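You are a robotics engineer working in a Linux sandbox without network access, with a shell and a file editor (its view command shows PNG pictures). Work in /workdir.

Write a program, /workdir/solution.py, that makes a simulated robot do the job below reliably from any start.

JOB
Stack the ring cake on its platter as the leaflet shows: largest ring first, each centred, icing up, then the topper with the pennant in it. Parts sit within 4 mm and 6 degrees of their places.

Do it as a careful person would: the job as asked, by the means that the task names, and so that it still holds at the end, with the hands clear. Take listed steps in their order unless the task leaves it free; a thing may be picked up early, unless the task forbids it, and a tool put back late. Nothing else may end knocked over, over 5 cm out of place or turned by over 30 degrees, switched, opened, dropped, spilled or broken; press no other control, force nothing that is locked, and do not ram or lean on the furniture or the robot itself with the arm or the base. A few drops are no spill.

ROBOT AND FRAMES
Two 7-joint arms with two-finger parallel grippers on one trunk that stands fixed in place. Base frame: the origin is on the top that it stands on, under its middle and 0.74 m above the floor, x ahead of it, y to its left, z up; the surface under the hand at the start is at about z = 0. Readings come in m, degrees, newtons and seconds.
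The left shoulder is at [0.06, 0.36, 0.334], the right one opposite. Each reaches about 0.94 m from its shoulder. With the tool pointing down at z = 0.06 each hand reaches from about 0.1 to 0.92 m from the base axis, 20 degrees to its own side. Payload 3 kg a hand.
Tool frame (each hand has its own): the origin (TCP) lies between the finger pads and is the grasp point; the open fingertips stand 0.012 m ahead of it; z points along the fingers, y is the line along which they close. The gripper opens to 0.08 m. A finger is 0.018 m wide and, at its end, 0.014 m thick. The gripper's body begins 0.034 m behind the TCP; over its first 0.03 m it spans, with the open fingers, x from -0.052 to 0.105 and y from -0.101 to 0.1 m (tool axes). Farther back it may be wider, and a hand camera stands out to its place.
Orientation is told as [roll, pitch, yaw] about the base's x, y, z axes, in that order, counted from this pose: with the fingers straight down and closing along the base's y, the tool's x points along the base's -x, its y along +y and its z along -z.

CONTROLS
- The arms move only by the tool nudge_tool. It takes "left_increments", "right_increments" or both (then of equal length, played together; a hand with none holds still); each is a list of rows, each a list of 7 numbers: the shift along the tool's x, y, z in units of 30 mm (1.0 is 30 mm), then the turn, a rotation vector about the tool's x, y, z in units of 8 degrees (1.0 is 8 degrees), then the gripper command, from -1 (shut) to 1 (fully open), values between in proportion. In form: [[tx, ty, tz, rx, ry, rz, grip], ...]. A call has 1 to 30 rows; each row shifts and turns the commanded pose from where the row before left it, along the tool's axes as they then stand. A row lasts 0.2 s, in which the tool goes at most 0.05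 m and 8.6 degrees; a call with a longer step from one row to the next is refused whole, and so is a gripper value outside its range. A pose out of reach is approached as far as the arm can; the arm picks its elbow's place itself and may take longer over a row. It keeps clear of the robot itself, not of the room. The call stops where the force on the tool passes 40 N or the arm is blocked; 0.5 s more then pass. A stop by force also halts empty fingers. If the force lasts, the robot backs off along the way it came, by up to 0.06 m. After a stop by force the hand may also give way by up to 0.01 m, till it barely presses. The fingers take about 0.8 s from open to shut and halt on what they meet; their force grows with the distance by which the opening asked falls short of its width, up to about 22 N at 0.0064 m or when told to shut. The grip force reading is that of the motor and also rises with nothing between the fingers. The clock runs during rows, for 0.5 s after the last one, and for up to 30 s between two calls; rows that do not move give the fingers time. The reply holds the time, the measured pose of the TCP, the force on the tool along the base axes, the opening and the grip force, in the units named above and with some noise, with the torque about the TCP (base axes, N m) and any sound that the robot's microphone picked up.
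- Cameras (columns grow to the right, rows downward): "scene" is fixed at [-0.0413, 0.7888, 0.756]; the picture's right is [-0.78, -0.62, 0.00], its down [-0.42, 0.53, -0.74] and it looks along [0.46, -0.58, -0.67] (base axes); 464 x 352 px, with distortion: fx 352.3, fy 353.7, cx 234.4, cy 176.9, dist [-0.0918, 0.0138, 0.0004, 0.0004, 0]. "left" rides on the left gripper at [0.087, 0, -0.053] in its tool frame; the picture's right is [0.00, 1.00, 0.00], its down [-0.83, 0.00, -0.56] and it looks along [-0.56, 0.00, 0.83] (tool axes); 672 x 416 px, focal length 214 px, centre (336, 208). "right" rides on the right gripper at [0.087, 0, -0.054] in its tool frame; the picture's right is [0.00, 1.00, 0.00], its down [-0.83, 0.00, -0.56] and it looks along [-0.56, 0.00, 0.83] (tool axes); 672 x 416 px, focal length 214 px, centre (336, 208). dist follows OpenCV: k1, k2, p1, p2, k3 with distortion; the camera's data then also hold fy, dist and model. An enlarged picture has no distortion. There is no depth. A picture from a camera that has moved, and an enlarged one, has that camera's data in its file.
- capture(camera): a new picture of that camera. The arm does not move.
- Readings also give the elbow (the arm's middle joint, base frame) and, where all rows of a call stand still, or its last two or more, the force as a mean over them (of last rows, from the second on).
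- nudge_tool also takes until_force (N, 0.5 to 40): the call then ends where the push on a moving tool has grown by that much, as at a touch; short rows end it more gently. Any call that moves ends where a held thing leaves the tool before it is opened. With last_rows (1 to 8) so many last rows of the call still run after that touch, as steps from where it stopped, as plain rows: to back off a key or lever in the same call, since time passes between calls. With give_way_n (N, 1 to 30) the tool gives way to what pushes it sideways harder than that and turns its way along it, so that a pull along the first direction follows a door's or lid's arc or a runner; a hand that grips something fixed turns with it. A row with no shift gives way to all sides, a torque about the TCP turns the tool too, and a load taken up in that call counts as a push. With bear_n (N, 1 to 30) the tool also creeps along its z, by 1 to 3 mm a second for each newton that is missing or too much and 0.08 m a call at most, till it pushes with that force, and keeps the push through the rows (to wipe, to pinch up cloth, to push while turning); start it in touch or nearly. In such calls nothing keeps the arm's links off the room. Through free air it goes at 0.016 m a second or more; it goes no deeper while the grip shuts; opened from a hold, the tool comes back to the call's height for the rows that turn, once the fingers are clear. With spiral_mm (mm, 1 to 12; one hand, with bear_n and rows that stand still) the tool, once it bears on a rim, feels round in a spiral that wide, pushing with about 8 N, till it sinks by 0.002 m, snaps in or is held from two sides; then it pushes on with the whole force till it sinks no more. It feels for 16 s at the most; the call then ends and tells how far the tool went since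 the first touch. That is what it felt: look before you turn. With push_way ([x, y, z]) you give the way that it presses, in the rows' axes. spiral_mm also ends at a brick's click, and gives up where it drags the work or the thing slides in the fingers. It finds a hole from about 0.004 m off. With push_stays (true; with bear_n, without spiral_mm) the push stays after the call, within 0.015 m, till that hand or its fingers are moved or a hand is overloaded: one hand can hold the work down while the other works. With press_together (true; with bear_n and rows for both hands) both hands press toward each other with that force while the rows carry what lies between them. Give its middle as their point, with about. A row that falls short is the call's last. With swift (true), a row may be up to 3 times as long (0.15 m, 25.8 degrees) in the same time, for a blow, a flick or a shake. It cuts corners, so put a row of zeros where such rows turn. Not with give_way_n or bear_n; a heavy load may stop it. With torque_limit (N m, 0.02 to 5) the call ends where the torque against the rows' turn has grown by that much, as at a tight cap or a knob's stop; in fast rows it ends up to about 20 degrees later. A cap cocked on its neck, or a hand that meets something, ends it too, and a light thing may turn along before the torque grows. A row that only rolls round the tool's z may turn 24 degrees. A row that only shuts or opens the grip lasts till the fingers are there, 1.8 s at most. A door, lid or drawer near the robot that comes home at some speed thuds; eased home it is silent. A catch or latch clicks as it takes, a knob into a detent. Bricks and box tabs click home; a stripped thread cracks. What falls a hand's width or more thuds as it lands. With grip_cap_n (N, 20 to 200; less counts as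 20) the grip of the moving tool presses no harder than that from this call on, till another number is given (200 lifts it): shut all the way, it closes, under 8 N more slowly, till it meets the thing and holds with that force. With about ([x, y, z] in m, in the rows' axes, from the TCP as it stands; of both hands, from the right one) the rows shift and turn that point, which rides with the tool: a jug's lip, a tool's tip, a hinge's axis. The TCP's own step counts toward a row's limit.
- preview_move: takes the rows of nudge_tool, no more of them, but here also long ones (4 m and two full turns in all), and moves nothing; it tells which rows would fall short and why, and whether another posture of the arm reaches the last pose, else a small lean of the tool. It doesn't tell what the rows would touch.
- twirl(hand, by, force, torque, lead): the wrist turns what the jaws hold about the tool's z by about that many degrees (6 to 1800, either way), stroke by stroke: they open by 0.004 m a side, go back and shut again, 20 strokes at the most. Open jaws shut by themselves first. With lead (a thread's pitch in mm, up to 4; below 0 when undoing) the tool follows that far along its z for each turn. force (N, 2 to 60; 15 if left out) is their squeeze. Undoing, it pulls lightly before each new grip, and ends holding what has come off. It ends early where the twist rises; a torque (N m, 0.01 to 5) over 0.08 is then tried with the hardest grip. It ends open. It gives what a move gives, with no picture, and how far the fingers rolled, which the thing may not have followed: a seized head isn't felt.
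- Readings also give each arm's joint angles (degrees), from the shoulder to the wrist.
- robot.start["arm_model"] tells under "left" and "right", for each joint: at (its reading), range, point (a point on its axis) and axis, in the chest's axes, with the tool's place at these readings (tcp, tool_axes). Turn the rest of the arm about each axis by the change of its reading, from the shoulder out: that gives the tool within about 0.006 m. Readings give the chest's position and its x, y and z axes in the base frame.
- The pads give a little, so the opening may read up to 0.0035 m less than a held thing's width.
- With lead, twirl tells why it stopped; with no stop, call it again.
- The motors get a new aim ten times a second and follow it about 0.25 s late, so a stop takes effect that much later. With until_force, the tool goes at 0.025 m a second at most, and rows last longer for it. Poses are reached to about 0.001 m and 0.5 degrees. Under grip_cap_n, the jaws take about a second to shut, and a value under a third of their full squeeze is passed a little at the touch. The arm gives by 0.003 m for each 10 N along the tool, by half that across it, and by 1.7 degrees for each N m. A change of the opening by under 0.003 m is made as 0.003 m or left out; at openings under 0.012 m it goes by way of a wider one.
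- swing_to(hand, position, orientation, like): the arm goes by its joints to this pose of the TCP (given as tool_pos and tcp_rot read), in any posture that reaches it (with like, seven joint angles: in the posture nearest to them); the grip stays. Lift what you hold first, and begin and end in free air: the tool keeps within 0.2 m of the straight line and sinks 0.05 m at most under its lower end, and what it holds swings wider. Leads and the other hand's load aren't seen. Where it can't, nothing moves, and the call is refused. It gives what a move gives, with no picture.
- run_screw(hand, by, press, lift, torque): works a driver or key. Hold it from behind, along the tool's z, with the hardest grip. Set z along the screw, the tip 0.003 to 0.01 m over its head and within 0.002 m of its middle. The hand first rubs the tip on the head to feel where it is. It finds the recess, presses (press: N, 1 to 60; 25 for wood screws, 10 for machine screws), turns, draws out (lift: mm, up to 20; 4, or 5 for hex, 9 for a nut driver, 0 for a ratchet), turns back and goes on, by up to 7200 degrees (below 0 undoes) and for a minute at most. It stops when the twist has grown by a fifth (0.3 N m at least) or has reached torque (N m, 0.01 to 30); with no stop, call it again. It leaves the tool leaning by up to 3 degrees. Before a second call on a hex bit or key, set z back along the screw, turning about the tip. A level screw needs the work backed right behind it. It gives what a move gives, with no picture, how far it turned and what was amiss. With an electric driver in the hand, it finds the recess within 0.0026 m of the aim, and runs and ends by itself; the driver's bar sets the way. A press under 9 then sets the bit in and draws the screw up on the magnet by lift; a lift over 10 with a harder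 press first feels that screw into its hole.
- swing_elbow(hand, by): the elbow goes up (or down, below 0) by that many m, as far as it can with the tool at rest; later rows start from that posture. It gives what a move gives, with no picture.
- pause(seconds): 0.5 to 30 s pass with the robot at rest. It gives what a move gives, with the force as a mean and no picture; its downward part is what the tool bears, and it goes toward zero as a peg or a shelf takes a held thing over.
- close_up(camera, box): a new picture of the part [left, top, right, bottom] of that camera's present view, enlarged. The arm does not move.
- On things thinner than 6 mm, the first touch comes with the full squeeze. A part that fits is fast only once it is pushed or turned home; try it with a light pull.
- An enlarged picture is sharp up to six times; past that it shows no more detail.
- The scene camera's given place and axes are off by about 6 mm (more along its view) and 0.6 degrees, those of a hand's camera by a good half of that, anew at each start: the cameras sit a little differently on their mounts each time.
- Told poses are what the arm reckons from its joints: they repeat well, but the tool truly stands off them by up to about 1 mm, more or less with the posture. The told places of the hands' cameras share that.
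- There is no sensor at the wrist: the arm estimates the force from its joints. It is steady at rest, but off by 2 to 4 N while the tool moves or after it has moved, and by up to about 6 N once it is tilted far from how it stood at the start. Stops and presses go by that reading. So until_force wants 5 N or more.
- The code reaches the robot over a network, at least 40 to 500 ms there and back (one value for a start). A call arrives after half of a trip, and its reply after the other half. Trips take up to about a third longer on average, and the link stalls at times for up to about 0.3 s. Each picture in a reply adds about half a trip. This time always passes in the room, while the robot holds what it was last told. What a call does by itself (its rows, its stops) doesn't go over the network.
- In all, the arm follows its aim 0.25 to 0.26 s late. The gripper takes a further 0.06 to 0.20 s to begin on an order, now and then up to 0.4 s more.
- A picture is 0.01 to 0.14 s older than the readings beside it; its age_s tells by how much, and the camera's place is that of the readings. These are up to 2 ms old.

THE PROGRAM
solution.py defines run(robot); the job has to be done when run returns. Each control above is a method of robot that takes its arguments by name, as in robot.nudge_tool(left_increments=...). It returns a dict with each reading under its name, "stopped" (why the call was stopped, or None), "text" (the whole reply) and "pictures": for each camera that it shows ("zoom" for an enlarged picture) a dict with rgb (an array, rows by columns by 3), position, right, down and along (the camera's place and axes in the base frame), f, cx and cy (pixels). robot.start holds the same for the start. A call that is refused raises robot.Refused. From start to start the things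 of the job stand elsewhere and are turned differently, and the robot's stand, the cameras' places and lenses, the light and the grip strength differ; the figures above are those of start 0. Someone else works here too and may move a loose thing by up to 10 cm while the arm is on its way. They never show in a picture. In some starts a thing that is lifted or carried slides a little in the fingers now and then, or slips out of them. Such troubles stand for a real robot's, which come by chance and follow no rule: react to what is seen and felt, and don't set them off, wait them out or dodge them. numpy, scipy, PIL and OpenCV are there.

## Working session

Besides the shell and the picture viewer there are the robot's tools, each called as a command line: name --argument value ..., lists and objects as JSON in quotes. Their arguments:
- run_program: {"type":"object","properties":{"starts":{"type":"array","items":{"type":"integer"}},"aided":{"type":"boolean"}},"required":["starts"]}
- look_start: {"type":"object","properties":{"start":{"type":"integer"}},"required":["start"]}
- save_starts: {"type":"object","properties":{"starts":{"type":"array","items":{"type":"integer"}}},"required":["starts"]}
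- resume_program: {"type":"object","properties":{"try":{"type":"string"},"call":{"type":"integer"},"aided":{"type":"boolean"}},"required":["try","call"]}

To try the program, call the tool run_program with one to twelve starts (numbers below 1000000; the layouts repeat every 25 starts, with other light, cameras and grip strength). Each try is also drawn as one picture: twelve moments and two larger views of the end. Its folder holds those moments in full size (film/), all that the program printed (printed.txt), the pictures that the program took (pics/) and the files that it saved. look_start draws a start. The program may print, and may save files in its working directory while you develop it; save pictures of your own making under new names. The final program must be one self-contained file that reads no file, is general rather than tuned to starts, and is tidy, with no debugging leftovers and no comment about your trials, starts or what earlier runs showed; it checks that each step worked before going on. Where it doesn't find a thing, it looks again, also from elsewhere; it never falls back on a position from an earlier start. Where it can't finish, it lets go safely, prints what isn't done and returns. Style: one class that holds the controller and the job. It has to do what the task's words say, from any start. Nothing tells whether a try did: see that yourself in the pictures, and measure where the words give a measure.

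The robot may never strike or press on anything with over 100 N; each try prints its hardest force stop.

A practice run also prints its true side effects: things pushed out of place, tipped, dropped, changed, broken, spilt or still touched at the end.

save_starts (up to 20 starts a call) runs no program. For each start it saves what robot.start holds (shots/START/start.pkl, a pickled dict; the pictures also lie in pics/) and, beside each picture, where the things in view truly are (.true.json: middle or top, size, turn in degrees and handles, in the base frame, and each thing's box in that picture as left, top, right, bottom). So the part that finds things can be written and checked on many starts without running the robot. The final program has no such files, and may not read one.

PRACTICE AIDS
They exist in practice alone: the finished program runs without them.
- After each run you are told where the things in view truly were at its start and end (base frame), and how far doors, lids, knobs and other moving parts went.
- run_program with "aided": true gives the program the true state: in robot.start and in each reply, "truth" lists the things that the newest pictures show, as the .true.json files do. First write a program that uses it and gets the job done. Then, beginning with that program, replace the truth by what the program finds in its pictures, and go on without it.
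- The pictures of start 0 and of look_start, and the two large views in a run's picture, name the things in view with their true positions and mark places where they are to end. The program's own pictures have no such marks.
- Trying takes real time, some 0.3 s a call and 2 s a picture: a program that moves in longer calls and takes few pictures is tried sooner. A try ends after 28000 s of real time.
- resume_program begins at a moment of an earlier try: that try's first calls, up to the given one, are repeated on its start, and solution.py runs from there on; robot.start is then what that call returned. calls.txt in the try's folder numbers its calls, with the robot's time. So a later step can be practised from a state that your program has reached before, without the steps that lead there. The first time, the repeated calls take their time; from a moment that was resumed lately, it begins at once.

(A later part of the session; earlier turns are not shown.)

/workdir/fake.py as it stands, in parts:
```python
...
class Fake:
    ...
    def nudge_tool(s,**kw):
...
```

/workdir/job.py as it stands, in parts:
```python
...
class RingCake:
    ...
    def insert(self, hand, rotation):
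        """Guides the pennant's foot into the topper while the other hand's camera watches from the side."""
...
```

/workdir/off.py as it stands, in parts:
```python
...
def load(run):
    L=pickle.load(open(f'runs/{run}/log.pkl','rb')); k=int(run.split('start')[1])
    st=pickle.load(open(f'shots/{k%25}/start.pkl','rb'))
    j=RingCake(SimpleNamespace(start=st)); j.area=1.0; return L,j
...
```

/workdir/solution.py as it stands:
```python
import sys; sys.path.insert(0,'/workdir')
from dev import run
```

```bash
cd /workdir; sed -n 312,600p job.py
```

```text
                               f=picture["f"], centre=np.array([picture["cx"], picture["cy"]]) - 0.5,
                               colour=np.log(np.asarray(picture["rgb"], np.float32) + 8))

    def look(self, hand, point=None, zoom=1.0):
        """Takes a picture with a hand's camera, enlarged round a point if one is given."""
        if point is None:
            return self.view(hand, self.robot.capture(camera=hand)["pictures"][hand])
        camera = self.camera[hand]
        size = np.array(camera.colour.shape[1::-1])
        pixel = self.project(camera, place_points(camera.tool @ np.linalg.inv(self.tool(hand)), point))
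        half = size / zoom / 2
        pixel = np.clip(np.nan_to_num(pixel), half, size - half)
        box = [*(pixel - half).tolist(), *(pixel + half).tolist()]
        return self.view(hand, self.robot.close_up(camera=hand, box=box)["pictures"]["zoom"])

    def project(self, view, points):
        local = (points - view.eye[:3, 3]) @ view.eye[:3, :3]
        return view.centre + view.f * local[..., :2] / np.where(local[..., 2:] > 0.02, local[..., 2:], np.nan)

    def sample(self, view, points):
        """The colours seen at a table of points; NaN outside the picture."""
        if not points.size:
            return points
        pixels = np.nan_to_num(self.project(view, points), nan=-9).clip(-9, 9000).astype(np.float32)
        return cv2.remap(view.colour, pixels, None, cv2.INTER_LINEAR, borderValue=(np.nan,) * 3)

    def outline(self, name, eye):
        """A thing's edges seen from `eye`, in its own frame: points, normals, and the contrast that falls across."""
        if name in self.stack and name in RINGS:
            points, normals = ring_edges(eye, name)
            inner = np.hypot(points[:, 0], points[:, 1]) < name / 2000 - RING_WALL / 2
            parts = [(points[inner], normals[inner], WARM if name > 130 else LIGHT)]
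        elif name in RINGS:
            parts = [(*ring_edges(eye, name), WARM)]
        elif name == "platter":
            parts = [(*rim_edge(eye, 0.0795, 0, 120), LIGHT), (*rim_edge(eye, 0.083, 0, 120), -LIGHT)]
        elif name == "topper":
            parts = [(*rim_edge(eye, 0.00345, TOPPER_HEIGHT, 32), -LIGHT),
                     (*rim_edge(eye, TOPPER_RADIUS, TOPPER_HEIGHT, 48, -1), RED),
                     (*rim_edge(eye, TOPPER_RADIUS, 0.0231, 48, 1), RED),
                     (*rim_edge(eye, TOPPER_RADIUS, 0.0159, 48, 1), -RED),
                     (*rim_edge(eye, TOPPER_RADIUS, 0.0071, 48, 1), RED),
                     (*side_edges(eye, TOPPER_RADIUS, np.r_[0.009:0.0151:0.001, 0.024:0.0301:0.001]), RED)]
        else:
            carried = any(load and load[0] == name for load in self.held.values())
            behind_flag = unit(eye[:2])[1] < -0.9
            heights = np.arange(0.003 if carried else 0.029, 0.014 if carried and behind_flag else 0.052, 0.001)
            parts = [(*side_edges(eye, STICK_RADIUS, heights), ANY),
                     (*side_edges(eye, 0.0045, KNOB[2] + np.linspace(-0.001, 0.001, 5)), WARM)]
            if carried:
                parts.append((*foot_edge(eye, STICK_RADIUS), ANY))
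        return [np.vstack([np.broadcast_to(part[column], part[0].shape) for part in parts]) for column in range(3)]

    def hidden(self, view, points, balls):
        """Tells which points lie behind one of the balls or behind a finger of the hand that looks."""
        rays = points - view.eye[:3, 3]
        length = np.linalg.norm(rays, axis=1, keepdims=True)
        centres = balls[:, :3] - view.eye[:3, 3]
        along = rays / length @ centres.T
        behind = (np.sum(centres ** 2, axis=1) - along ** 2 < balls[:, 3] ** 2) & (along < length - balls[:, 3])
        centres, halves = (part[4:] for part in self.hand_boxes(view.opening))
        centres = centres - place_points(np.linalg.inv(view.tool), view.eye[:3, 3])
        rays = (rays @ view.tool[:3, :3])[:, None] + 1e-9
        middle, half = centres / rays, np.abs(halves / rays)
        return behind.any(1) | ((middle - half).max(2) < np.minimum((middle + half).min(2), 1)).any(1)

    def edges(self, view, name, pose, reach, balls):
        """Searches across a thing's expected outline.

        Returns the outline's visible points, their normals, the offsets of the edges found (NaN where
        there is none) and the size of a pixel there.
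        """
        points, normals, contrast = self.outline(name, place_points(np.linalg.inv(pose), view.eye[:3, 3]))
        points, normals = place_points(pose, points), normals @ pose[:3, :3].T
        pixel = 1e-4 / np.linalg.norm(self.project(view, points + 1e-4 * normals) - self.project(view, points), axis=1)
        step = np.maximum(np.nan_to_num(pixel) / 2, reach / 16)
        ticks = np.arange(-21, 22)
        colours = self.sample(view, points[:, None] + (step[:, None] * ticks)[..., None] * normals[:, None])
        visible = np.isfinite(colours[:, 16:27]).all((1, 2)) & ~self.hidden(view, points, balls)
        points, normals, contrast, pixel, step, colours = (
            array[visible] for array in (points, normals, contrast, pixel, step, colours))
        inside = (colours[:, :-10] + colours[:, 2:-8]) / 2
        change = np.nan_to_num(inside - (colours[:, 8:-2] + colours[:, 10:]) / 2)
        signed = contrast.any(1, keepdims=True)
        strength = np.where(signed, np.einsum("pkc,pc->pk", change, contrast), np.linalg.norm(change, axis=2))
        if name in RINGS or name == "pennant":
            strength *= (inside @ WARM > 0.3) & (inside @ RED < 0.6)
        distance = np.abs(ticks[5:-5]) * step[:, None] / np.maximum(reach, 2 * pixel)[:, None]
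        best = np.argmax(strength * (1 - 0.3 * distance ** 2) * (distance <= 1), axis=1)
        rows = np.arange(len(best))
        window = np.exp(np.nan_to_num(colours[rows[:, None], best[:, None] + np.arange(11)]))
        fall = -np.diff(np.einsum("pkc,pc->pk", window, np.where(signed, contrast, change[rows, best])), axis=1)
        fall = np.maximum(fall - 0.4 * fall.max(1, keepdims=True), 0) + 1e-9
        offsets = (ticks[best] + fall @ np.arange(0.5, 10) / fall.sum(1)) * step
        return points, normals, np.where(strength[rows, best] > 0.25, offsets, np.nan), pixel

    def fit(self, views, guesses, reach=0.01, camera_error=(0.0005, 0.002)):
        """Refines the poses of things, and of the cameras on their mounts, by the edges in the views.

        `guesses` gives each thing's pose and its spread (level, upright, tilt). Returns the poses, the
        share of each outline that was found, and the corrections of the two cameras.
        """
        spread = [[level, level, upright, tilt, tilt, 0] for _, (level, upright, tilt) in guesses.values()]
        spread = np.r_[np.ravel(spread), np.tile(np.repeat(camera_error, 3), 2)]
        state, poses, share = np.zeros(len(spread)), {}, {}
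        for reach in (reach, reach, reach / 2, 0.003, 0.002, 0.001, None):
            steps = [frame(part[:3], turn(part[3:])) for part in state.reshape(-1, 6)]
            for (name, (pose, _)), change in zip(guesses.items(), steps):
                poses[name] = frame(pose[:3, 3] + change[:3, 3], change[:3, :3] @ pose[:3, :3])
            if reach is None:
                return poses, share, dict(zip(HANDS, steps[-2:]))
            slopes, misses, tolerances = [], [], []
            for index, name in enumerate(guesses):
                balls, found = self.screens(name, poses), []
                for view in views:
                    camera = len(guesses) + HANDS.index(view.hand)
                    eye = view.eye @ steps[camera]
                    points, normals, offsets, pixel = self.edges(SimpleNamespace(**{**vars(view), "eye": eye}),
                                                                 name, poses[name], reach, balls)
                    found.append(np.abs(offsets) < np.maximum(pixel, 0.0008))
                    slope = np.zeros((len(points), len(steps), 2, 3))
                    slope[:, index] = np.stack([normals, np.cross(points - poses[name][:3, 3], normals)], axis=1)
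                    slope[:, camera] = -np.stack([normals, np.cross(points - eye[:3, 3], normals)], axis=1) @ eye[:3, :3]
                    noise, seen = np.hypot(pixel, 0.0004), np.isfinite(offsets)
                    slopes.append((slope.reshape(-1, len(spread)) * spread / noise[:, None])[seen])
                    misses.append((offsets / noise)[seen])
                    tolerances.append((np.maximum(reach / 4, pixel / 2) / noise)[seen])
                found = np.concatenate(found)
                share[name] = found.sum() / max(len(found), 30)
            slopes, misses, tolerances = np.vstack(slopes), np.concatenate(misses), np.concatenate(tolerances)
            change = np.zeros(len(spread))
            for _ in range(5):
                weighted = slopes.T / (1 + ((misses - slopes @ change) / tolerances) ** 2)
                change = np.linalg.solve(weighted @ slopes + np.eye(len(spread)),
                                         weighted @ misses - state / np.maximum(spread, 1e-12))
            state += change * spread

    def screens(self, name, poses):
        """The balls that may hide a part of the thing."""
        shapes = [np.zeros((0, 4))]
        for other, pose in {**self.things, **poses}.items():
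            if other not in (name, "platter") and (other not in self.stack or name == "platter"):
                shape = self.shape(other)
                shapes.append(np.c_[place_points(pose, shape[:, :3]), shape[:, 3]])
        return np.vstack(shapes)

    def probes(self, name):
        """Pairs of points in a thing's frame, and the contrast that is expected from the first to the second."""
        if name in RINGS:
            middle = name / 2000 - RING_WALL / 2
            return [(circle(middle + side * 0.006, 0.008, 16), circle(middle + side * 0.0145, 0.008, 16), WARM / 0.8)
                    for side in (1, -1)]
        if name == "platter":
            return [(circle(radius, 0, 32), circle(0.0812, 0, 32), LIGHT / 0.3) for radius in (0.076, 0.086)]
        if name == "topper":
            return [(circle(0.006, 0.026, 12), circle(0.026, 0.026, 12), RED / 0.6)]
        flag = np.array([[0, -0.01, 0.059], [0, -0.01, 0.069], [0, -0.018, 0.064], [0, -0.028, 0.064]])
        return [(np.outer([0.03, 0.037, 0.044, 0.05], UP), flag, WARM / 1.2), (np.tile(KNOB, (4, 1)), flag, WARM / 2),
                (np.tile(KNOB, (6, 1)), circle(0.01, KNOB[2], 6), WARM / 0.6)]

    def ground(self, height):
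        """A level grid of points, 2 mm apart, over the space ahead of the robot."""
        x, y = np.meshgrid(np.arange(0.08, 0.66, 0.002), np.arange(-0.5, 0.75, 0.002), indexing="ij")
        return np.stack([x, y, np.full_like(x, height)], axis=-1)

    def search(self, name, views, stances):
        """Slides a thing's probes over the board in each stance and returns the best pose with its score."""
        best, best_score, ground, area = None, 0.0, self.ground(0), self.area
        for other in set(RINGS) & set(self.things) - {name}:
            if name in RINGS and abs(other - name) < 35:
                area = area & (np.linalg.norm(ground[..., :2] - self.things[other][:2, 3], axis=2) > 0.015)
        for view in views:
            plans = {}
            for stance in stances:
                score, count = 0, 0
                for first, second, contrast in self.probes(name):
                    for pair in zip(place_points(stance, first), place_points(stance, second)):
                        values = []
                        for x, y, z in np.rint(np.array(pair) / 0.002).astype(int):
                            key = (z, *contrast)
                            if key not in plans:
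                                plan = self.sample(view, self.ground(z * 0.002)) @ contrast.astype(np.float32)
                                plans[key] = np.pad(plan, 50, constant_values=np.nan)
                            values.append(plans[key][50 + x:x - 50, 50 + y:y - 50])
                        score, count = score + np.fmin(np.fmax(values[0] - values[1], 0), 1), count + 1
                score = cv2.GaussianBlur(score / count, (0, 0), 0.8) * area
                cell = np.unravel_index(score.argmax(), score.shape)
                if score[cell] > best_score:
                    best, best_score = frame(ground[cell]) @ stance, score[cell]
        return best, best_score

    # ------------------------------------------------------------------ finding

    def find_board(self, views):
        """Finds the board, and fences off the leaflet behind it and the trug at its right end."""
        ground = self.ground(BOARD_HEIGHT)
        warmth = np.nan_to_num(np.fmin.reduce([self.sample(view, ground) @ WARM for view in views]), nan=1)
        level = np.percentile(warmth, 15)
        rows = longest_run((warmth < level + 0.12).mean(1) > 0.12)
        columns = longest_run((warmth[rows[0]:rows[1] + 1] < level + 0.35).mean(0) > 0.15)
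        if level > 0 or np.ptp(rows) < 120 or np.ptp(columns) < 350:
            return False
        self.board = (near, right), (far, left) = ground[rows, columns, :2]
        self.area = np.all(np.abs(ground[..., :2] - self.board.mean(0)) < np.ptp(self.board, axis=0) / 2 + 0.02, axis=2)
        middle = (left + right) / 2
        leaflet = [[far + 0.01 + z / 2, middle + y, z, 0] for y in np.arange(-0.225, 0.23, 0.015) for z in np.arange(0, 0.27, 0.015)]
        trug = [[x, right - 0.005, z, 0] for x in np.arange(near, far, 0.015) for z in np.arange(0, 0.15, 0.015)]
        self.fixtures = np.array(leaflet + trug)
        return True

    def stances(self, name):
        if name == "pennant":
            return [frame((BOARD_HEIGHT - 0.001) * UP, turn(angle * UP)) for angle in np.radians(range(0, 360, 30))]
        return [frame((BOARD_HEIGHT + {"platter": PLATTER_HEIGHT, "topper": 0.013}.get(name, 0)) * UP)]

    def spot(self, name, views):
        """Searches the views for a thing, and notes its pose if its outline is there too."""
        pose, score = self.search(name, views, self.stances(name))
        if score < 0.45:
            return False
        poses, share, _ = self.fit(views, {name: (pose, (0.005, 0, 0.03 if name == "pennant" else 0))}, 0.004)
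        if share[name] > 0.4:
            self.note(name, poses[name])
        return share[name] > 0.4

    def note(self, name, pose):
        """Notes where a thing is; what stands on the platter goes with it."""
        if name == "platter" and self.stack:
            shift = frame(pose[:3, 3] - self.things[name][:3, 3])
            self.things.update({part: shift @ self.things[part] for part in self.stack})
        self.things[name] = pose

    def see(self, view, name):
        """Tells whether a resting thing is about where it was, and refines its place."""
        spread, reach = ((0.002, 0, 0.02), 0.003) if name == "pennant" else ((0.01, 0, 0), 0.01)
        poses, share, _ = self.fit([view], {name: (self.things[name], spread)}, reach)
        found = share[name] > (0.25 if name == "pennant" else 0.45)
        if found:
            self.note(name, poses[name])
        return found

    def find(self, name):
        """Looks for a thing from above: first where it was last, then all along the board."""
        spots = [self.things[name][:2, 3]] if name in self.things else []
        spots += [self.board.mean(0) + [x, y] for x, y in ((0, 0), (0, 0.28), (0, -0.28), (-0.08, 0.14), (-0.08, -0.14))]
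        for spot in spots:
            view = self.look_down("left" if spot[1] > 0.15 else "right", spot, 0.36)
            if view and self.spot(name, [view]):
                return True
        return False

    def survey(self):
        """Finds the board and the things on it, and calibrates the hands' cameras on the rings."""
        for x, pitch in ((0.42, 22), (0.38, 10), (0.46, 0)):
            views = [self.look(hand) for hand, y in (("right", -0.1), ("left", 0.34))
                     if self.travel(hand, frame([x, y, 0.28], facing(0, pitch)))]
            if self.find_board(views):
                break
        else:
            return False
        for name in (*RINGS, "platter", "topper", "pennant"):
            pose, score = self.search(name, views, self.stances(name))
            if score > 0.45:
                self.things[name] = pose
        for hand, y, yaw, pitch in (("left", 0.27, -110, 10), ("left", 0.17, 70, 0), ("right", -0.23, 110, 10), ("right", -0.03, -70, 0)):
            pose = frame([*(self.board.mean(0) + [0.04, y]), 0.16], facing(yaw, pitch))
            while self.clearance(pose, self.hand_boxes(self.opening[hand]), self.obstacles()) < 0.03:
                pose = raised(pose, 0.01)
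            if self.travel(hand, pose):
                views.append(self.look(hand))
        rings = {name: (self.things[name], (0.01, 0.0002, 0)) for name in RINGS if name in self.things}
        if len(rings) < 3:
            return False
        self.mount = self.fit(views, rings, 0.012, camera_error=(0.004, 0.007))[2]
        for view in views:
            view.eye = view.eye @ self.mount[view.hand]
        for name in (*RINGS, "platter", "topper", "pennant"):
            if not self.spot(name, views):
                self.things.pop(name, None)
        holders = [[*self.things[name][:2, 3], *size] for name, size in (("topper", (0.005, 0.024)), ("pennant", (0.01, 0.018)))
                   if name in self.things]
        self.fixtures = np.vstack([self.fixtures, *holders])
        return "platter" in self.things or self.find("platter")

    # ------------------------------------------------------------------ planning

    def seat(self, name):
        platter = self.things["platter"][:3, 3]
        if name in RINGS:
```

```bash
cd /workdir; cp job.py solution_fallback.py; cp solution.py stub.py; grep -n -A14 "PLAN 60" runs/017_start12/out.txt | head -50 | cut -c1-220; echo; grep -n -A16 "PLAN 60" runs/017_start9/out.txt | head -24| cut -c1-220; ls runs/017_start12; grep -n "" runs/017_start12/calls.txt | awk 'NR>=150 && NR<=154' | cut -c1-300
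```

```text
92:PLAN 60 ('left', ([0.314, 0.575, 0.021], 20, 18), ([0.302, 0.248, 0.158], -40, 18)) 331.1
93-   see 60 0.89 -0.2,0.3,-0.4 
94-   see 60 0.85 -0.6,0.2,-0.4 
95-   grip 0.055 0.0563 2.0 
96-   held 60 0.68 d 0.0,0.0,0.0 err -0.7,-0.3,0.5 tilt 0.1/0 0.0568 3.8
97-   held 60 0.55 d 0.0,0.0,0.0 err -0.2,-0.2,2.3 tilt 0.1/1 0.0563 2.5
98-   see platter 0.99 0.6,-0.1,0.0 
99-   MOVED 150 [0.3, 0.251, 0.032] [0.314, 0.263, 0.032] tilt 0 nudge_tool 352.8 L [0.3015, 0.2483, 0.1588] R [0.1897, -0.7097, 0.354]
100-   MOVED 140 [0.299, 0.251, 0.045] [0.317, 0.265, 0.045] tilt 0 nudge_tool 352.8 L [0.3015, 0.2483, 0.1588] R [0.1897, -0.7097, 0.354]
101-   MOVED 130 [0.3, 0.249, 0.057] [0.32, 0.266, 0.058] tilt 0 nudge_tool 352.8 L [0.3015, 0.2483, 0.1588] R [0.1897, -0.7097, 0.354]
102-   MOVED 120 [0.299, 0.251, 0.07] [0.321, 0.269, 0.071] tilt 0 nudge_tool 352.8 L [0.3015, 0.2483, 0.1588] R [0.1897, -0.7097, 0.354]
103-   MOVED 110 [0.3, 0.249, 0.083] [0.387, 0.32, 0.06] tilt 92 nudge_tool 352.8 L [0.3015, 0.2483, 0.1588] R [0.1897, -0.7097, 0.354]
104-   MOVED 100 [0.299, 0.251, 0.096] [0.437, 0.358, 0.012] tilt 0 nudge_tool 352.8 L [0.3015, 0.2483, 0.1588] R [0.1897, -0.7097, 0.354]
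105-   MOVED 90 [0.3, 0.25, 0.109] [0.481, 0.398, 0.021] tilt 13 nudge_tool 352.8 L [0.3015, 0.2483, 0.1588] R [0.1897, -0.7097, 0.354]
106-   MOVED 80 [0.3, 0.252, 0.122] [0.556, 0.473, 0.009] tilt 4 nudge_tool 352.8 L [0.3015, 0.2483, 0.1588] R [0.1897, -0.7097, 0.354]
--
116:PLAN 60 ('left', ([0.473, 0.413, 0.021], -10, 18), ([0.302, 0.249, 0.158], -40, 18)) 394.3
117-   see 60 0.24 402.5,192.4,4.6 FAIL
118-   SPOT 60 False {60: np.float64(0.3333333333333333)} 402.5,192.4,4.6 {'name': 'almond cake ring', 'centre': [0.068, 0.221, 0.007], 'size': [0.06, 0.06, 0.013], 'yaw': 173.0, 'tilt': 0, 'foot_top_z': [0.0, 0.013]}
119-   SPOT 60 False {60: np.float64(0.375)} 402.5,192.4,4.6 {'name': 'almond cake ring', 'centre': [0.068, 0.221, 0.007], 'size': [0.06, 0.06, 0.013], 'yaw': 173.0, 'tilt': 0, 'foot_top_z': [0.0, 0.013]}
120-   SPOT 60 False {60: np.float64(0.3541666666666667)} 402.5,192.4,4.6 {'name': 'almond cake ring', 'centre': [0.068, 0.221, 0.007], 'size': [0.06, 0.06, 0.013], 'yaw': 173.0, 'tilt': 0, 'foot_top_z': [0.0, 0.013]}
121-   SPOT 60 False {60: np.float64(0.3541666666666667)} 402.5,192.4,4.6 {'name': 'almond cake ring', 'centre': [0.068, 0.221, 0.007], 'size': [0.06, 0.06, 0.013], 'yaw': 173.0, 'tilt': 0, 'foot_top_z': [0.0, 0.013]}
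122-   SPOT 60 False {60: np.float64(0.375)} 402.5,192.4,4.6 {'name': 'almond cake ring', 'centre': [0.068, 0.221, 0.007], 'size': [0.06, 0.06, 0.013], 'yaw': 173.0, 'tilt': 0, 'foot_top_z': [0.0, 0.013]}
123-   SPOT 60 True {60: np.float64(0.4166666666666667)} 355.3,152.6,4.6 {'name': 'almond cake ring', 'centre': [0.068, 0.221, 0.007], 'size': [0.06, 0.06, 0.013], 'yaw': 173.0, 'tilt': 0, 'foot_top_z': [0.0, 0.013]}
124:PLAN 60 ('left', ([0.426, 0.373, 0.021], -20, 18), ([0.302, 0.249, 0.158], -40, 18)) 461.6
125-   MOVED 110 [0.387, 0.32, 0.06] [0.389, 0.314, 0.06] tilt 90 nudge_tool 472.2 L [0.4256, 0.3725, 0.0953] R [0.1903, -0.7102, 0.3539]
126-   see 60 0.20 355.3,152.6,4.6 FAIL
127-   SPOT 60 False {60: np.float64(0.3645833333333333)} 355.3,152.6,4.6 {'name': 'almond cake ring', 'centre': [0.068, 0.221, 0.007], 'size': [0.06, 0.06, 0.013], 'yaw': 173.0, 'tilt': 0, 'foot_top_z': [0.0, 0.013]}
128-   SPOT 60 False {60: np.float64(0.3854166666666667)} 355.3,152.6,4.6 {'name': 'almond cake ring', 'centre': [0.068, 0.221, 0.007], 'size': [0.06, 0.06, 0.013], 'yaw': 173.0, 'tilt': 0, 'foot_top_z': [0.0, 0.013]}
129-   SPOT 60 False {60: np.float64(0.3854166666666667)} 355.3,152.6,4.6 {'name': 'almond cake ring', 'centre': [0.068, 0.221, 0.007], 'size': [0.06, 0.06, 0.013], 'yaw': 173.0, 'tilt': 0, 'foot_top_z': [0.0, 0.013]}
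130-   SPOT 60 False {60: np.float64(0.3854166666666667)} 355.3,152.6,4.6 {'name': 'almond cake ring', 'centre': [0.068, 0.221, 0.007], 'size': [0.06, 0.06, 0.013], 'yaw': 173.0, 'tilt': 0, 'foot_top_z': [0.0, 0.013]}
131-   SPOT 60 False {60: np.float64(0.3645833333333333)} 355.3,152.6,4.6 {'name': 'almond cake ring', 'centre': [0.068, 0.221, 0.007], 'size': [0.06, 0.06, 0.013], 'yaw': 173.0, 'tilt': 0, 'foot_top_z': [0.0, 0.013]}
132-   SPOT 60 False {60: np.float64(0.23958333333333334)} 355.3,152.6,4.6 {'name': 'almond cake ring', 'centre': [0.068, 0.221, 0.007], 'size': [0.06, 0.06, 0.013], 'yaw': 173.0, 'tilt': 0, 'foot_top_z': [0.0, 0.013]}
133-Not in place: ring of 60 mm, ring of 50 mm, topper, pennant

92:PLAN 60 ('left', ([0.332, 0.498, 0.02], 20, 10), ([0.301, 0.198, 0.157], -40, 10)) 327.3
93-   see 60 1.00 -0.0,-0.3,-0.4 
94-   see 60 0.99 -0.3,-0.3,-0.4 
95-   grip 0.055 0.0552 1.7 
96-   held 60 0.85 d -0.7,-0.3,0.0 err -1.2,-0.9,0.6 tilt 0.8/0 0.0552 1.4
97-   held 60 0.50 d 0.0,0.0,0.0 err -0.7,1.0,-0.2 tilt 0.3/1 0.0552 1.6
98-   see platter 1.00 0.6,-0.7,0.0 
99-   MOVED 70 [0.3, 0.199, 0.136] [0.31, 0.19, 0.136] tilt 0 nudge_tool 347.8 L [0.3018, 0.1976, 0.159] R [0.1897, -0.7098, 0.3544]
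100-   see platter 0.99 0.3,-0.6,0.0 
101-   see 60 1.00 -0.1,-0.2,-0.4 
102-   check 60 FAIL 8.6,-8.6,0.0 true 9.0,-9.0,117.4 0 352.9
103:PLAN 60 ('right', ([0.309, 0.191, 0.156], 110, 0), ([0.3, 0.199, 0.156], 110, 0)) 352.9
104-   see platter 0.97 -1.2,0.1,0.0 
105-   see platter 1.00 -1.4,-0.1,0.0 
106-   grip 0.055 0.0552 1.2 
107-   held 60 0.66 d 0.0,0.0,0.0 err -0.3,0.6,0.4 tilt 0.0/0 0.0552 1.8
108-   held 60 0.60 d 0.0,0.0,0.0 err -0.4,1.4,0.6 tilt 0.0/0 0.0552 2.0
109-   see platter 0.99 -1.4,0.1,0.0 
110-   see platter 0.97 -0.9,-0.1,0.0 
111-   see 60 1.00 -0.7,0.2,-0.4 
112-   check 60  -0.8,-0.7,0.0 true -1.0,-1.0,117.4 0 382.7
113-PLAN 50 ('right', ([0.439, -0.256, 0.019], -60, 0), ([0.299, 0.2, 0.168], 20, 0)) 382.7
114-   see 50 0.97 -0.9,-0.2,-0.4 
115-   see 50 0.94 -1.3,0.4,-0.4 
calls.txt
film
film.png
log.pkl
out.txt
pics
printed.txt
solution.py
150:150 214.9 s nudge_tool
151:151 218.5 s swing_to
152:152 219.3 s nudge_tool
153:153 223.4 s swing_to
154:154 225.2 s nudge_tool
```

```bash
cd /workdir; cat > calls.py <<'E'
import pickle,sys,numpy as np
L=pickle.load(open(f'runs/{sys.argv[1]}/log.pkl','rb')); t0,t1=float(sys.argv[2]),float(sys.argv[3]); h=sys.argv[4]
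for i,e in enumerate(L):
    r=e['last']
    if t0<=r['time']<=t1:
        print(i,r['time'],e['m'],e['tag'],r[h+'_tool_pos'],r[h+'_tcp_rot'],'F',r[h+'_wrist_force'],'w',r[h+'_gripper_width'],r[h+'_gripper_force'],'q',r[h+'_joint angles'],'el',r[h+'_elbow'],e['r'].get('stopped'),e['r'].get('heard'))
E
python3 calls.py 017_start12 341 358 left; echo; python3 calls.py 017_start9 338 353 left; ls runs/017_start12/film
```

```text
249 341.7 nudge_tool  [0.3125, 0.5748, 0.0204] [-0.2, 18.0, 19.9] F [0.3, -0.8, -0.5] w 0.08 0.0 q [-36.7, 17.1, -2.6, 154.5, -11.5, 25.9, -8.4] el [0.1951, 0.4659, 0.6121] None None
250 343.1 nudge_tool  [0.3124, 0.5747, 0.0203] [-0.1, 18.0, 19.9] F [0.3, -1.1, -0.3] w 0.0563 2.0 q [-36.7, 17.1, -2.6, 154.5, -11.5, 25.9, -8.4] el [0.1951, 0.4659, 0.6121] None None
251 344.5 nudge_tool  [0.3122, 0.5744, 0.0502] [-0.2, 18.0, 19.8] F [1.3, -0.2, 0.1] w 0.0568 3.8 q [-36.9, 10.8, -2.2, 155.9, -10.4, 30.7, -9.5] el [0.17, 0.447, 0.6288] None None
252 344.5 capture see_held 60 [0.3122, 0.5744, 0.0502] [-0.2, 18.0, 19.8] F [1.3, -0.2, 0.1] w 0.0568 3.8 q [-36.9, 10.8, -2.2, 155.9, -10.4, 30.7, -9.5] el [0.17, 0.447, 0.6288] None None
253 348.6 nudge_tool  [0.3013, 0.2485, 0.171] [-0.1, 17.9, -40.0] F [-0.9, -1.2, 0.6] w 0.0563 2.5 q [4.5, -25.3, 25.6, 167.1, 8.1, 53.9, -19.5] el [-0.01, 0.3302, 0.652] None None
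254 348.6 capture see_held 60 [0.3013, 0.2485, 0.171] [-0.1, 17.9, -40.0] F [-0.9, -1.2, 0.6] w 0.0563 2.5 q [4.5, -25.3, 25.6, 167.1, 8.1, 53.9, -19.5] el [-0.01, 0.3302, 0.652] None None
255 348.6 capture carry 60 [0.3013, 0.2485, 0.171] [-0.1, 17.9, -40.0] F [-0.9, -1.2, 0.6] w 0.0563 2.5 q [4.5, -25.3, 25.6, 167.1, 8.1, 53.9, -19.5] el [-0.01, 0.3302, 0.652] None None
256 349.7 nudge_tool  [0.3014, 0.2484, 0.1627] [-0.1, 17.9, -39.9] F [-1.4, -1.0, 1.4] w 0.0563 2.3 q [4.1, -23.6, 25.9, 167.4, 7.7, 51.9, -19.1] el [-0.0008, 0.3279, 0.6531] None None
257 351.1 nudge_tool  [0.3013, 0.2483, 0.1588] [-0.1, 17.9, -39.9] F [-1.5, -0.1, 2.9] w 0.056 2.5 q [4.0, -22.7, 26.1, 167.6, 7.6, 50.9, -18.8] el [0.004, 0.3278, 0.6541] None None
258 352.8 nudge_tool  [0.3015, 0.2483, 0.1588] [-0.1, 18.0, -39.9] F [-1.0, -2.2, -0.1] w 0.078 0.1 q [3.9, -22.7, 26.1, 167.5, 7.5, 51.0, -18.8] el [0.004, 0.3269, 0.6541] None thud
259 354.2 nudge_tool  [0.301, 0.2488, 0.1989] [-0.1, 18.0, -39.9] F [0.0, -1.7, -0.7] w 0.078 0.2 q [5.5, -30.1, 24.0, 165.7, 8.3, 60.2, -20.5] el [-0.036, 0.3361, 0.6449] None None
260 355.4 nudge_tool  [0.3009, 0.2487, 0.3199] [0.0, 17.8, -39.9] F [0.3, 0.0, 0.2] w 0.078 0.1 q [6.7, -42.4, 18.7, 154.7, 6.3, 83.0, -22.7] el [-0.0971, 0.3519, 0.6201] None None
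261 356.9 swing_to  [0.3459, 0.2046, 0.3203] [0.0, 19.9, -44.8] F [0.8, -1.8, 0.4] w 0.078 0.1 q [30.7, -26.5, 0.5, 144.8, -4.4, 81.1, -12.3] el [0.0019, 0.3929, 0.6539] None None

248 338.6 nudge_tool  [0.3312, 0.4978, 0.0204] [-0.2, 10.1, 20.1] F [-1.2, 0.2, 0.7] w 0.0552 1.7 q [-25.5, 14.1, -1.6, 163.8, -3.0, 12.1, -4.0] el [0.201, 0.4299, 0.62] None None
249 340.0 nudge_tool  [0.3308, 0.4979, 0.0494] [-0.2, 10.0, 20.1] F [0.3, 0.2, -0.5] w 0.0552 1.4 q [-25.5, 6.9, -1.5, 165.4, -2.7, 17.8, -4.3] el [0.1669, 0.4139, 0.6379] None None
250 340.0 capture see_held 60 [0.3308, 0.4979, 0.0494] [-0.2, 10.0, 20.1] F [0.3, 0.2, -0.5] w 0.0552 1.4 q [-25.5, 6.9, -1.5, 165.4, -2.7, 17.8, -4.3] el [0.1669, 0.4139, 0.6379] None None
251 344.0 nudge_tool  [0.3019, 0.1976, 0.1716] [0.3, 9.7, -39.9] F [0.3, -0.3, -0.3] w 0.0552 1.6 q [13.2, -25.2, 24.7, 167.9, 12.8, 45.7, -14.8] el [-0.013, 0.342, 0.6519] None None
252 344.0 capture see_held 60 [0.3019, 0.1976, 0.1716] [0.3, 9.7, -39.9] F [0.3, -0.3, -0.3] w 0.0552 1.6 q [13.2, -25.2, 24.7, 167.9, 12.8, 45.7, -14.8] el [-0.013, 0.342, 0.6519] None None
253 344.0 capture carry 60 [0.3019, 0.1976, 0.1716] [0.3, 9.7, -39.9] F [0.3, -0.3, -0.3] w 0.0552 1.6 q [13.2, -25.2, 24.7, 167.9, 12.8, 45.7, -14.8] el [-0.013, 0.342, 0.6519] None None
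254 345.1 nudge_tool  [0.3021, 0.1979, 0.1638] [0.3, 9.7, -39.9] F [-0.2, -0.2, 0.4] w 0.0552 0.5 q [12.9, -23.6, 25.1, 168.2, 12.6, 43.8, -14.5] el [-0.004, 0.339, 0.6541] None None
255 346.4 nudge_tool  [0.3018, 0.1976, 0.159] [0.3, 9.7, -39.9] F [0.2, 0.7, -1.2] w 0.0552 0.8 q [12.8, -22.6, 25.3, 168.4, 12.5, 42.6, -14.3] el [0.0011, 0.337, 0.6539] None None
256 347.8 nudge_tool  [0.3018, 0.1976, 0.159] [0.3, 9.7, -39.9] F [0.6, 0.7, -0.9] w 0.0784 0.0 q [12.8, -22.6, 25.3, 168.4, 12.5, 42.6, -14.3] el [0.0011, 0.337, 0.6539] None None
257 349.1 nudge_tool  [0.3015, 0.1982, 0.1989] [0.4, 9.5, -39.9] F [0.1, -1.4, -1.7] w 0.0784 0.0 q [14.1, -30.4, 23.2, 166.8, 12.9, 51.8, -15.4] el [-0.0399, 0.352, 0.645] None None
258 350.3 nudge_tool  [0.302, 0.1975, 0.3209] [0.4, 9.3, -39.9] F [-0.4, 1.0, -0.9] w 0.0784 0.1 q [13.7, -43.3, 18.9, 155.8, 10.8, 75.4, -16.8] el [-0.1021, 0.3722, 0.6169] None None
259 351.7 swing_to  [0.3463, 0.1545, 0.3205] [0.1, 20.1, -45.2] F [0.4, 0.4, 0.0] w 0.0784 0.2 q [36.2, -21.0, 1.0, 140.0, -2.6, 80.9, -7.4] el [0.03, 0.38, 0.6591] None None
260 352.9 nudge_tool  [0.3456, 0.155, 0.2625] [0.0, 20.0, -45.2] F [1.4, 0.5, 0.5] w 0.0784 0.1 q [35.7, -17.1, 1.3, 145.4, -2.6, 71.5, -7.0] el [0.0481, 0.367, 0.66] None None
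261 352.9 capture check 60 [0.3456, 0.155, 0.2625] [0.0, 20.0, -45.2] F [1.4, 0.5, 0.5] w 0.0784 0.1 q [35.7, -17.1, 1.3, 145.4, -2.6, 71.5, -7.0] el [0.0481, 0.367, 0.66] None None
00_0s.png
01_24s.png
02_50s.png
03_79s.png
04_102s.png
05_131s.png
06_179s.png
07_223s.png
08_281s.png
09_349s.png
10_436s.png
11_533s.png
```

View /workdir/runs/017_start12/film.png

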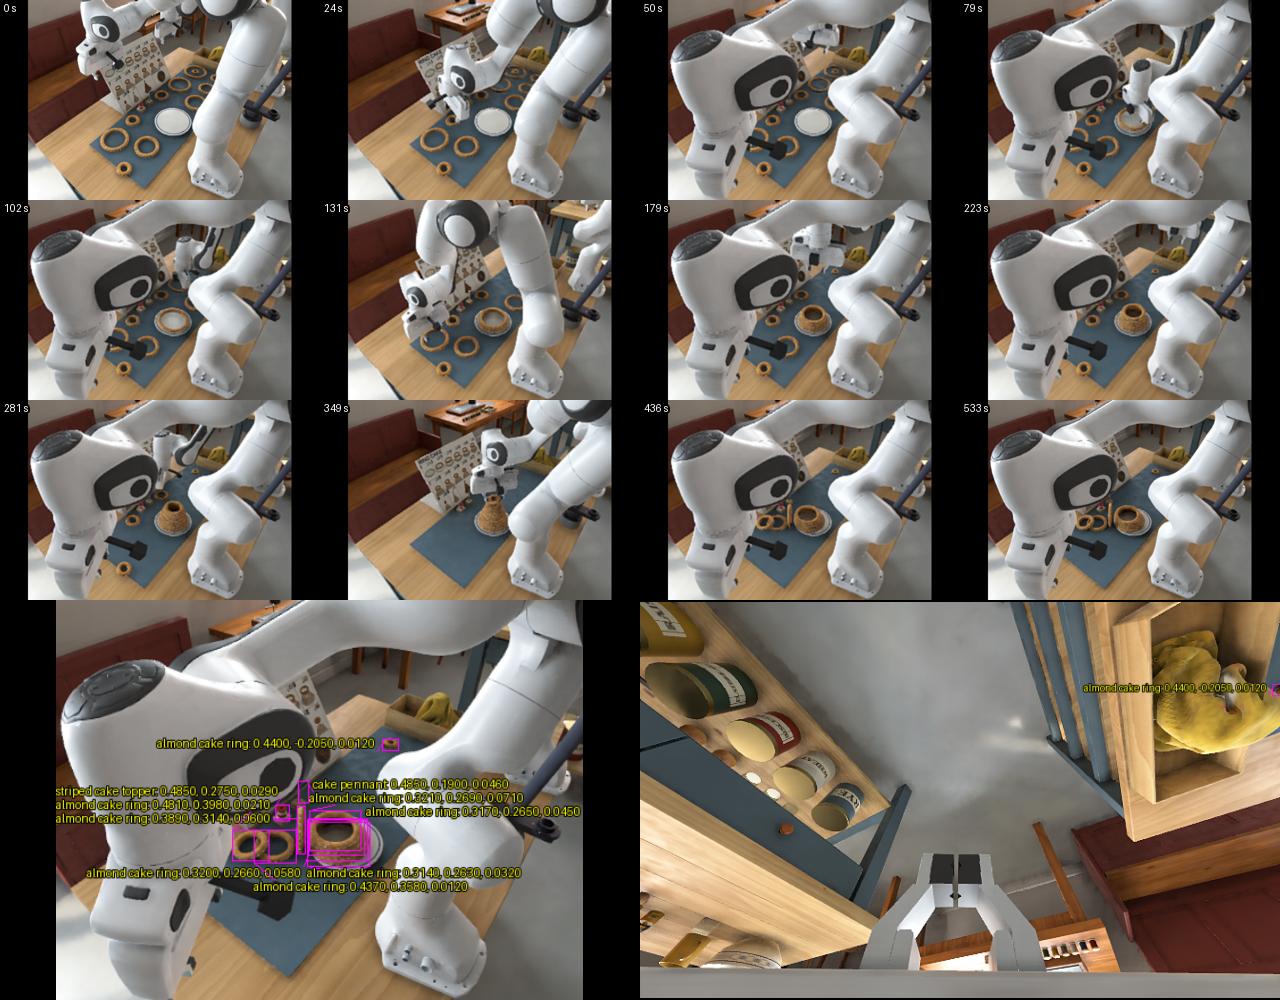

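```bash
cd /workdir; cat > rel.py <<'E'
import pickle,sys,glob,numpy as np
from scipy.spatial.transform import Rotation as Ro
for f in sorted(glob.glob('runs/0*_start*/log.pkl')):
    if f<'runs/'+sys.argv[1]: continue
    try: L=pickle.load(open(f,'rb'))
    except Exception as e: continue
    L=[e for e in L if 'time' in e.get('r',{})] if isinstance(L,list) and L and 'r' in L[0] else []
    for a,b,c in zip(L,L[1:],L[2:]):
        for h in('left','right'):
            ra,rb=a['r'],b['r']
            if h+'_gripper_width' not in ra or 'T' not in a: continue
            k=a.get('held')
            if k in(70,60,50) and rb[h+'_gripper_width']-ra[h+'_gripper_width']>.006 and .08<ra[h+'_tool_pos'][2]<.19 and k in a['T']:
                R=Ro.from_euler('xyz',ra[h+'_tcp_rot'],degrees=True).as_matrix()@np.diag([-1,1,-1]); d=lambda n:(R.T@np.subtract(c['T'][n]['centre'],a['T'][n]['centre'])*1000).round().astype(int)[:2].tolist()
                tip=ra[h+'_tool_pos'][2]+.012*R[2,2]-.009*abs(R[2,0])
                low=a['T'][k+10]['foot_top_z'][1]
                print(f[5:-8],h[0],k,'pitch %2.0f'%ra[h+'_tcp_rot'][1],'w',ra[h+'_gripper_width'],ra[h+'_gripper_force'],'->',rb[h+'_gripper_width'],'Fz',ra[h+'_wrist_force'][2],'tipgap %.1f'%((tip-(.025+.013*((150-k)//10)))*1000),'ringgap',round((a['T'][k]['foot_top_z'][0]-low)*1000),'tilt',a['T'][k]['tilt'],'moved',d(k),d(k+10),'***' if max(np.abs(d(k)+d(k+10)))>2 else '')
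E
python3 rel.py 010
```

```text
015_start3 l 70 pitch 18 w 0.0653 1.3 -> 0.08 Fz 0.9 tipgap 11.6 ringgap 3 tilt 0 moved [-1, 0] [0, 0] 
015_start3 l 60 pitch 18 w 0.0554 1.6 -> 0.0774 Fz 1.1 tipgap 3.8 ringgap 2 tilt 0 moved [-1, 0] [0, 0] 
015_start3 r 50 pitch 18 w 0.0455 1.6 -> 0.0684 Fz -0.5 tipgap 6.5 ringgap 3 tilt 0 moved [-1, 0] [0, 0] 
015_start5 l 70 pitch 18 w 0.0642 1.6 -> 0.0802 Fz 1.4 tipgap 6.5 ringgap 3 tilt 0 moved [-1, 0] [0, 0] 
015_start5 l 60 pitch 18 w 0.054 2.3 -> 0.0783 Fz 1.6 tipgap 3.0 ringgap 2 tilt 0 moved [0, 0] [0, 0] 
015_start5 r 50 pitch 18 w 0.0448 1.6 -> 0.068 Fz -1.0 tipgap 4.4 ringgap 2 tilt 0 moved [-1, 0] [0, 0] 
015_start8 l 70 pitch 18 w 0.0651 1.9 -> 0.08 Fz -1.3 tipgap 3.9 ringgap 2 tilt 0 moved [-1, 0] [0, 0] 
015_start8 l 60 pitch 18 w 0.0554 0.9 -> 0.0784 Fz -0.2 tipgap 4.3 ringgap 3 tilt 0 moved [-1, 0] [0, 0] 
015_start8 r 50 pitch 18 w 0.0452 1.0 -> 0.0683 Fz -0.5 tipgap 7.6 ringgap 3 tilt 0 moved [0, 0] [0, 0] 
016_start1 l 70 pitch 17 w 0.0658 2.3 -> 0.0796 Fz 0.3 tipgap -0.7 ringgap -1 tilt 0 moved [0, 3] [-1, 2] ***
016_start1 r 70 pitch -1 w 0.0653 0.6 -> 0.0801 Fz 1.6 tipgap 0.5 ringgap 0 tilt 0 moved [0, 0] [0, 0] 
016_start1 r 70 pitch -2 w 0.0653 1.1 -> 0.0801 Fz 0.5 tipgap -0.4 ringgap -1 tilt 0 moved [-1, 0] [0, 0] 
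016_start1 l 60 pitch 18 w 0.0552 1.8 -> 0.0781 Fz 0.8 tipgap 0.4 ringgap 0 tilt 0 moved [0, -1] [1, 0] 
016_start1 r 50 pitch -0 w 0.0455 1.8 -> 0.0678 Fz 1.9 tipgap 0.9 ringgap 0 tilt 0 moved [0, 0] [0, 0] 
016_start2 l 70 pitch 19 w 0.0654 1.8 -> 0.0801 Fz 1.8 tipgap -0.1 ringgap 0 tilt 0 moved [0, 0] [0, 0] 
016_start2 l 60 pitch 19 w 0.0555 1.6 -> 0.0783 Fz 2.2 tipgap 0.8 ringgap 0 tilt 0 moved [0, 0] [0, 0] 
016_start2 r 50 pitch 10 w 0.045 1.7 -> 0.0681 Fz 2.1 tipgap 0.1 ringgap 0 tilt 0 moved [1, 1] [1, 1] 
016_start4 l 70 pitch 19 w 0.0651 1.3 -> 0.08 Fz 2.4 tipgap 1.2 ringgap 0 tilt 0 moved [0, 0] [0, 1] 
016_start4 l 60 pitch 19 w 0.0555 1.5 -> 0.0784 Fz 2.8 tipgap 0.1 ringgap 0 tilt 0 moved [0, 0] [0, 0] 
016_start4 r 50 pitch 20 w 0.0453 1.5 -> 0.0682 Fz 2.2 tipgap -0.8 ringgap -1 tilt 0 moved [1, 2] [1, 1] 
016_start7 l 70 pitch 18 w 0.0653 0.7 -> 0.08 Fz 2.1 tipgap 0.4 ringgap 0 tilt 0 moved [0, 2] [0, 2] 
016_start7 r 70 pitch -0 w 0.066 3.2 -> 0.0798 Fz 2.7 tipgap 1.3 ringgap 0 tilt 0 moved [0, 0] [0, 0] 
016_start7 l 60 pitch 18 w 0.0556 1.5 -> 0.0776 Fz 2.6 tipgap -0.7 ringgap -1 tilt 0 moved [0, 6] [0, 6] ***
016_start7 r 60 pitch -0 w 0.0553 1.2 -> 0.0782 Fz 1.7 tipgap 0.1 ringgap 0 tilt 0 moved [0, 0] [0, 0] 
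016_start7 r 50 pitch  0 w 0.0449 2.8 -> 0.0678 Fz 4.1 tipgap 0.7 ringgap 0 tilt 0 moved [0, 0] [0, 0] 
016_start7 r 50 pitch -1 w 0.0454 1.7 -> 0.0683 Fz 0.9 tipgap 0.5 ringgap -1 tilt 0 moved [-1, -1] [0, 0] 
016_start7 r 50 pitch -0 w 0.0445 1.9 -> 0.0676 Fz 3.3 tipgap 0.0 ringgap -1 tilt 0 moved [0, 6] [0, 6] ***
016_start7 r 50 pitch -0 w 0.0458 4.0 -> 0.0678 Fz 2.2 tipgap -0.5 ringgap -1 tilt 0 moved [0, 7] [0, 7] ***
016_start7 r 50 pitch -0 w 0.0458 2.8 -> 0.0678 Fz 1.8 tipgap -0.5 ringgap -1 tilt 0 moved [0, 2] [0, 2] 
016_start7 r 50 pitch -1 w 0.0454 1.0 -> 0.0682 Fz 0.2 tipgap 6.8 ringgap 0 tilt 0 moved [0, 0] [0, 0] 
017_start10 l 70 pitch 19 w 0.0653 1.8 -> 0.08 Fz 0.3 tipgap 1.7 ringgap 0 tilt 1 moved [0, 0] [0, 0] 
017_start10 l 60 pitch 19 w 0.0554 0.9 -> 0.0784 Fz -1.1 tipgap 1.4 ringgap 0 tilt 0 moved [0, 0] [0, 0] 
017_start10 r 50 pitch -0 w 0.0454 1.9 -> 0.0685 Fz -0.3 tipgap 3.3 ringgap 1 tilt 0 moved [0, 1] [0, 0] 
017_start11 l 70 pitch 19 w 0.0652 1.1 -> 0.0799 Fz -1.2 tipgap 2.3 ringgap 0 tilt 1 moved [0, 0] [0, 0] 
017_start11 l 60 pitch 19 w 0.0554 1.6 -> 0.0785 Fz -0.4 tipgap 1.9 ringgap 0 tilt 1 moved [0, 0] [0, 0] 
017_start11 r 50 pitch  0 w 0.0439 2.0 -> 0.068 Fz -0.4 tipgap 2.5 ringgap 1 tilt 0 moved [0, 0] [0, 0] 
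017_start12 l 70 pitch 19 w 0.065 1.4 -> 0.08 Fz -0.5 tipgap 1.7 ringgap 0 tilt 0 moved [0, 0] [0, 0] 
017_start12 l 60 pitch 18 w 0.056 2.5 -> 0.078 Fz 2.9 tipgap 2.6 ringgap 0 tilt 0 moved [108, -171] [-122, 525] ***
017_start13 l 70 pitch 18 w 0.0653 1.1 -> 0.0801 Fz 0.3 tipgap 1.8 ringgap 0 tilt 0 moved [0, 0] [0, 0] 
017_start13 l 60 pitch 18 w 0.0554 1.4 -> 0.0783 Fz 0.0 tipgap 2.6 ringgap 1 tilt 0 moved [0, 0] [0, 0] 
017_start13 r 50 pitch  0 w 0.0455 1.3 -> 0.0675 Fz 0.7 tipgap 2.9 ringgap 1 tilt 0 moved [0, 0] [0, 0] 
017_start14 l 70 pitch 18 w 0.0651 1.3 -> 0.0801 Fz -0.3 tipgap 2.4 ringgap 1 tilt 0 moved [0, 1] [0, 0] 
017_start14 l 60 pitch 19 w 0.0552 1.3 -> 0.0783 Fz -0.3 tipgap 2.2 ringgap 0 tilt 1 moved [0, 0] [0, 0] 
017_start14 r 50 pitch 19 w 0.0458 3.6 -> 0.0684 Fz 0.1 tipgap 1.1 ringgap 0 tilt 0 moved [0, 0] [0, 0] 
017_start6 l 70 pitch 18 w 0.0642 1.3 -> 0.0801 Fz -1.7 tipgap 2.7 ringgap 1 tilt 0 moved [0, 0] [0, 0] 
017_start6 l 60 pitch 19 w 0.0554 1.4 -> 0.0783 Fz -0.8 tipgap 2.3 ringgap 1 tilt 1 moved [0, 0] [0, 0] 
017_start6 r 50 pitch  0 w 0.0444 2.2 -> 0.0684 Fz -0.2 tipgap 2.3 ringgap 1 tilt 0 moved [0, 0] [0, 0] 
017_start7 l 70 pitch 19 w 0.0654 1.1 -> 0.08 Fz 0.3 tipgap 1.8 ringgap 0 tilt 1 moved [0, 0] [0, 0] 
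017_start7 l 60 pitch 18 w 0.0554 1.5 -> 0.0784 Fz 0.1 tipgap 2.0 ringgap 1 tilt 0 moved [0, 0] [0, 0] 
017_start7 r 50 pitch 20 w 0.0452 1.7 -> 0.0682 Fz 2.9 tipgap 8.6 ringgap 0 tilt 0 moved [0, 0] [0, 0] 
017_start9 l 70 pitch 18 w 0.0656 1.1 -> 0.08 Fz 0.3 tipgap 2.5 ringgap 1 tilt 0 moved [0, 0] [0, 0] 
017_start9 l 60 pitch 10 w 0.0552 0.8 -> 0.0784 Fz -1.2 tipgap 3.7 ringgap 1 tilt 1 moved [-11, 0] [-13, 0] ***
017_start9 r 60 pitch  0 w 0.0552 1.1 -> 0.0784 Fz 0.3 tipgap 2.6 ringgap 1 tilt 0 moved [0, 0] [0, 0] 
017_start9 r 50 pitch -0 w 0.0456 2.1 -> 0.0676 Fz 1.9 tipgap 3.3 ringgap 2 tilt 0 moved [0, 0] [0, 0] 
```

```bash
cd /workdir; grep -E " 3(4[89]|5[0-4])\.[0-9] s" runs/017_start12/calls.txt; echo; grep -E " 34[4-9]\.[0-9] s" runs/017_start9/calls.txt; head -3 runs/017_start9/calls.txt
cat > solution.py <<'E'
import sys; sys.path.insert(0,'/workdir')
import numpy as np
def show(r,tag):
    T={int(round(max(t['size'])*100)*10):t for t in r.get('truth',[]) if t['name'].endswith('ring')}
    print(tag,r['time'],r['left_tool_pos'],r['left_gripper_width'],r['left_gripper_force'],r['left_wrist_force'],r.get('heard'),[(k,T[k]['centre'],T[k]['size'],T[k]['tilt']) for k in (60,70) if k in T])
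def run(robot):
    show(robot.start,'start')
    for w in (.055,.0581,.0612,.0643,.0674,.078):
        show(robot.nudge_tool(left_increments=[[0.]*6+[w/.04-1]]*2),w)
E
```

```text
253 348.6 s nudge_tool
254 348.6 s capture
255 348.8 s capture
256 349.7 s nudge_tool
257 351.1 s nudge_tool
258 352.8 s nudge_tool
259 354.2 s nudge_tool

251 344.0 s nudge_tool
252 344.1 s capture
253 344.2 s capture
254 345.1 s nudge_tool
255 346.4 s nudge_tool
256 347.8 s nudge_tool
257 349.1 s nudge_tool
1 1.3 s nudge_tool
2 3.9 s swing_to
3 4.7 s nudge_tool
```

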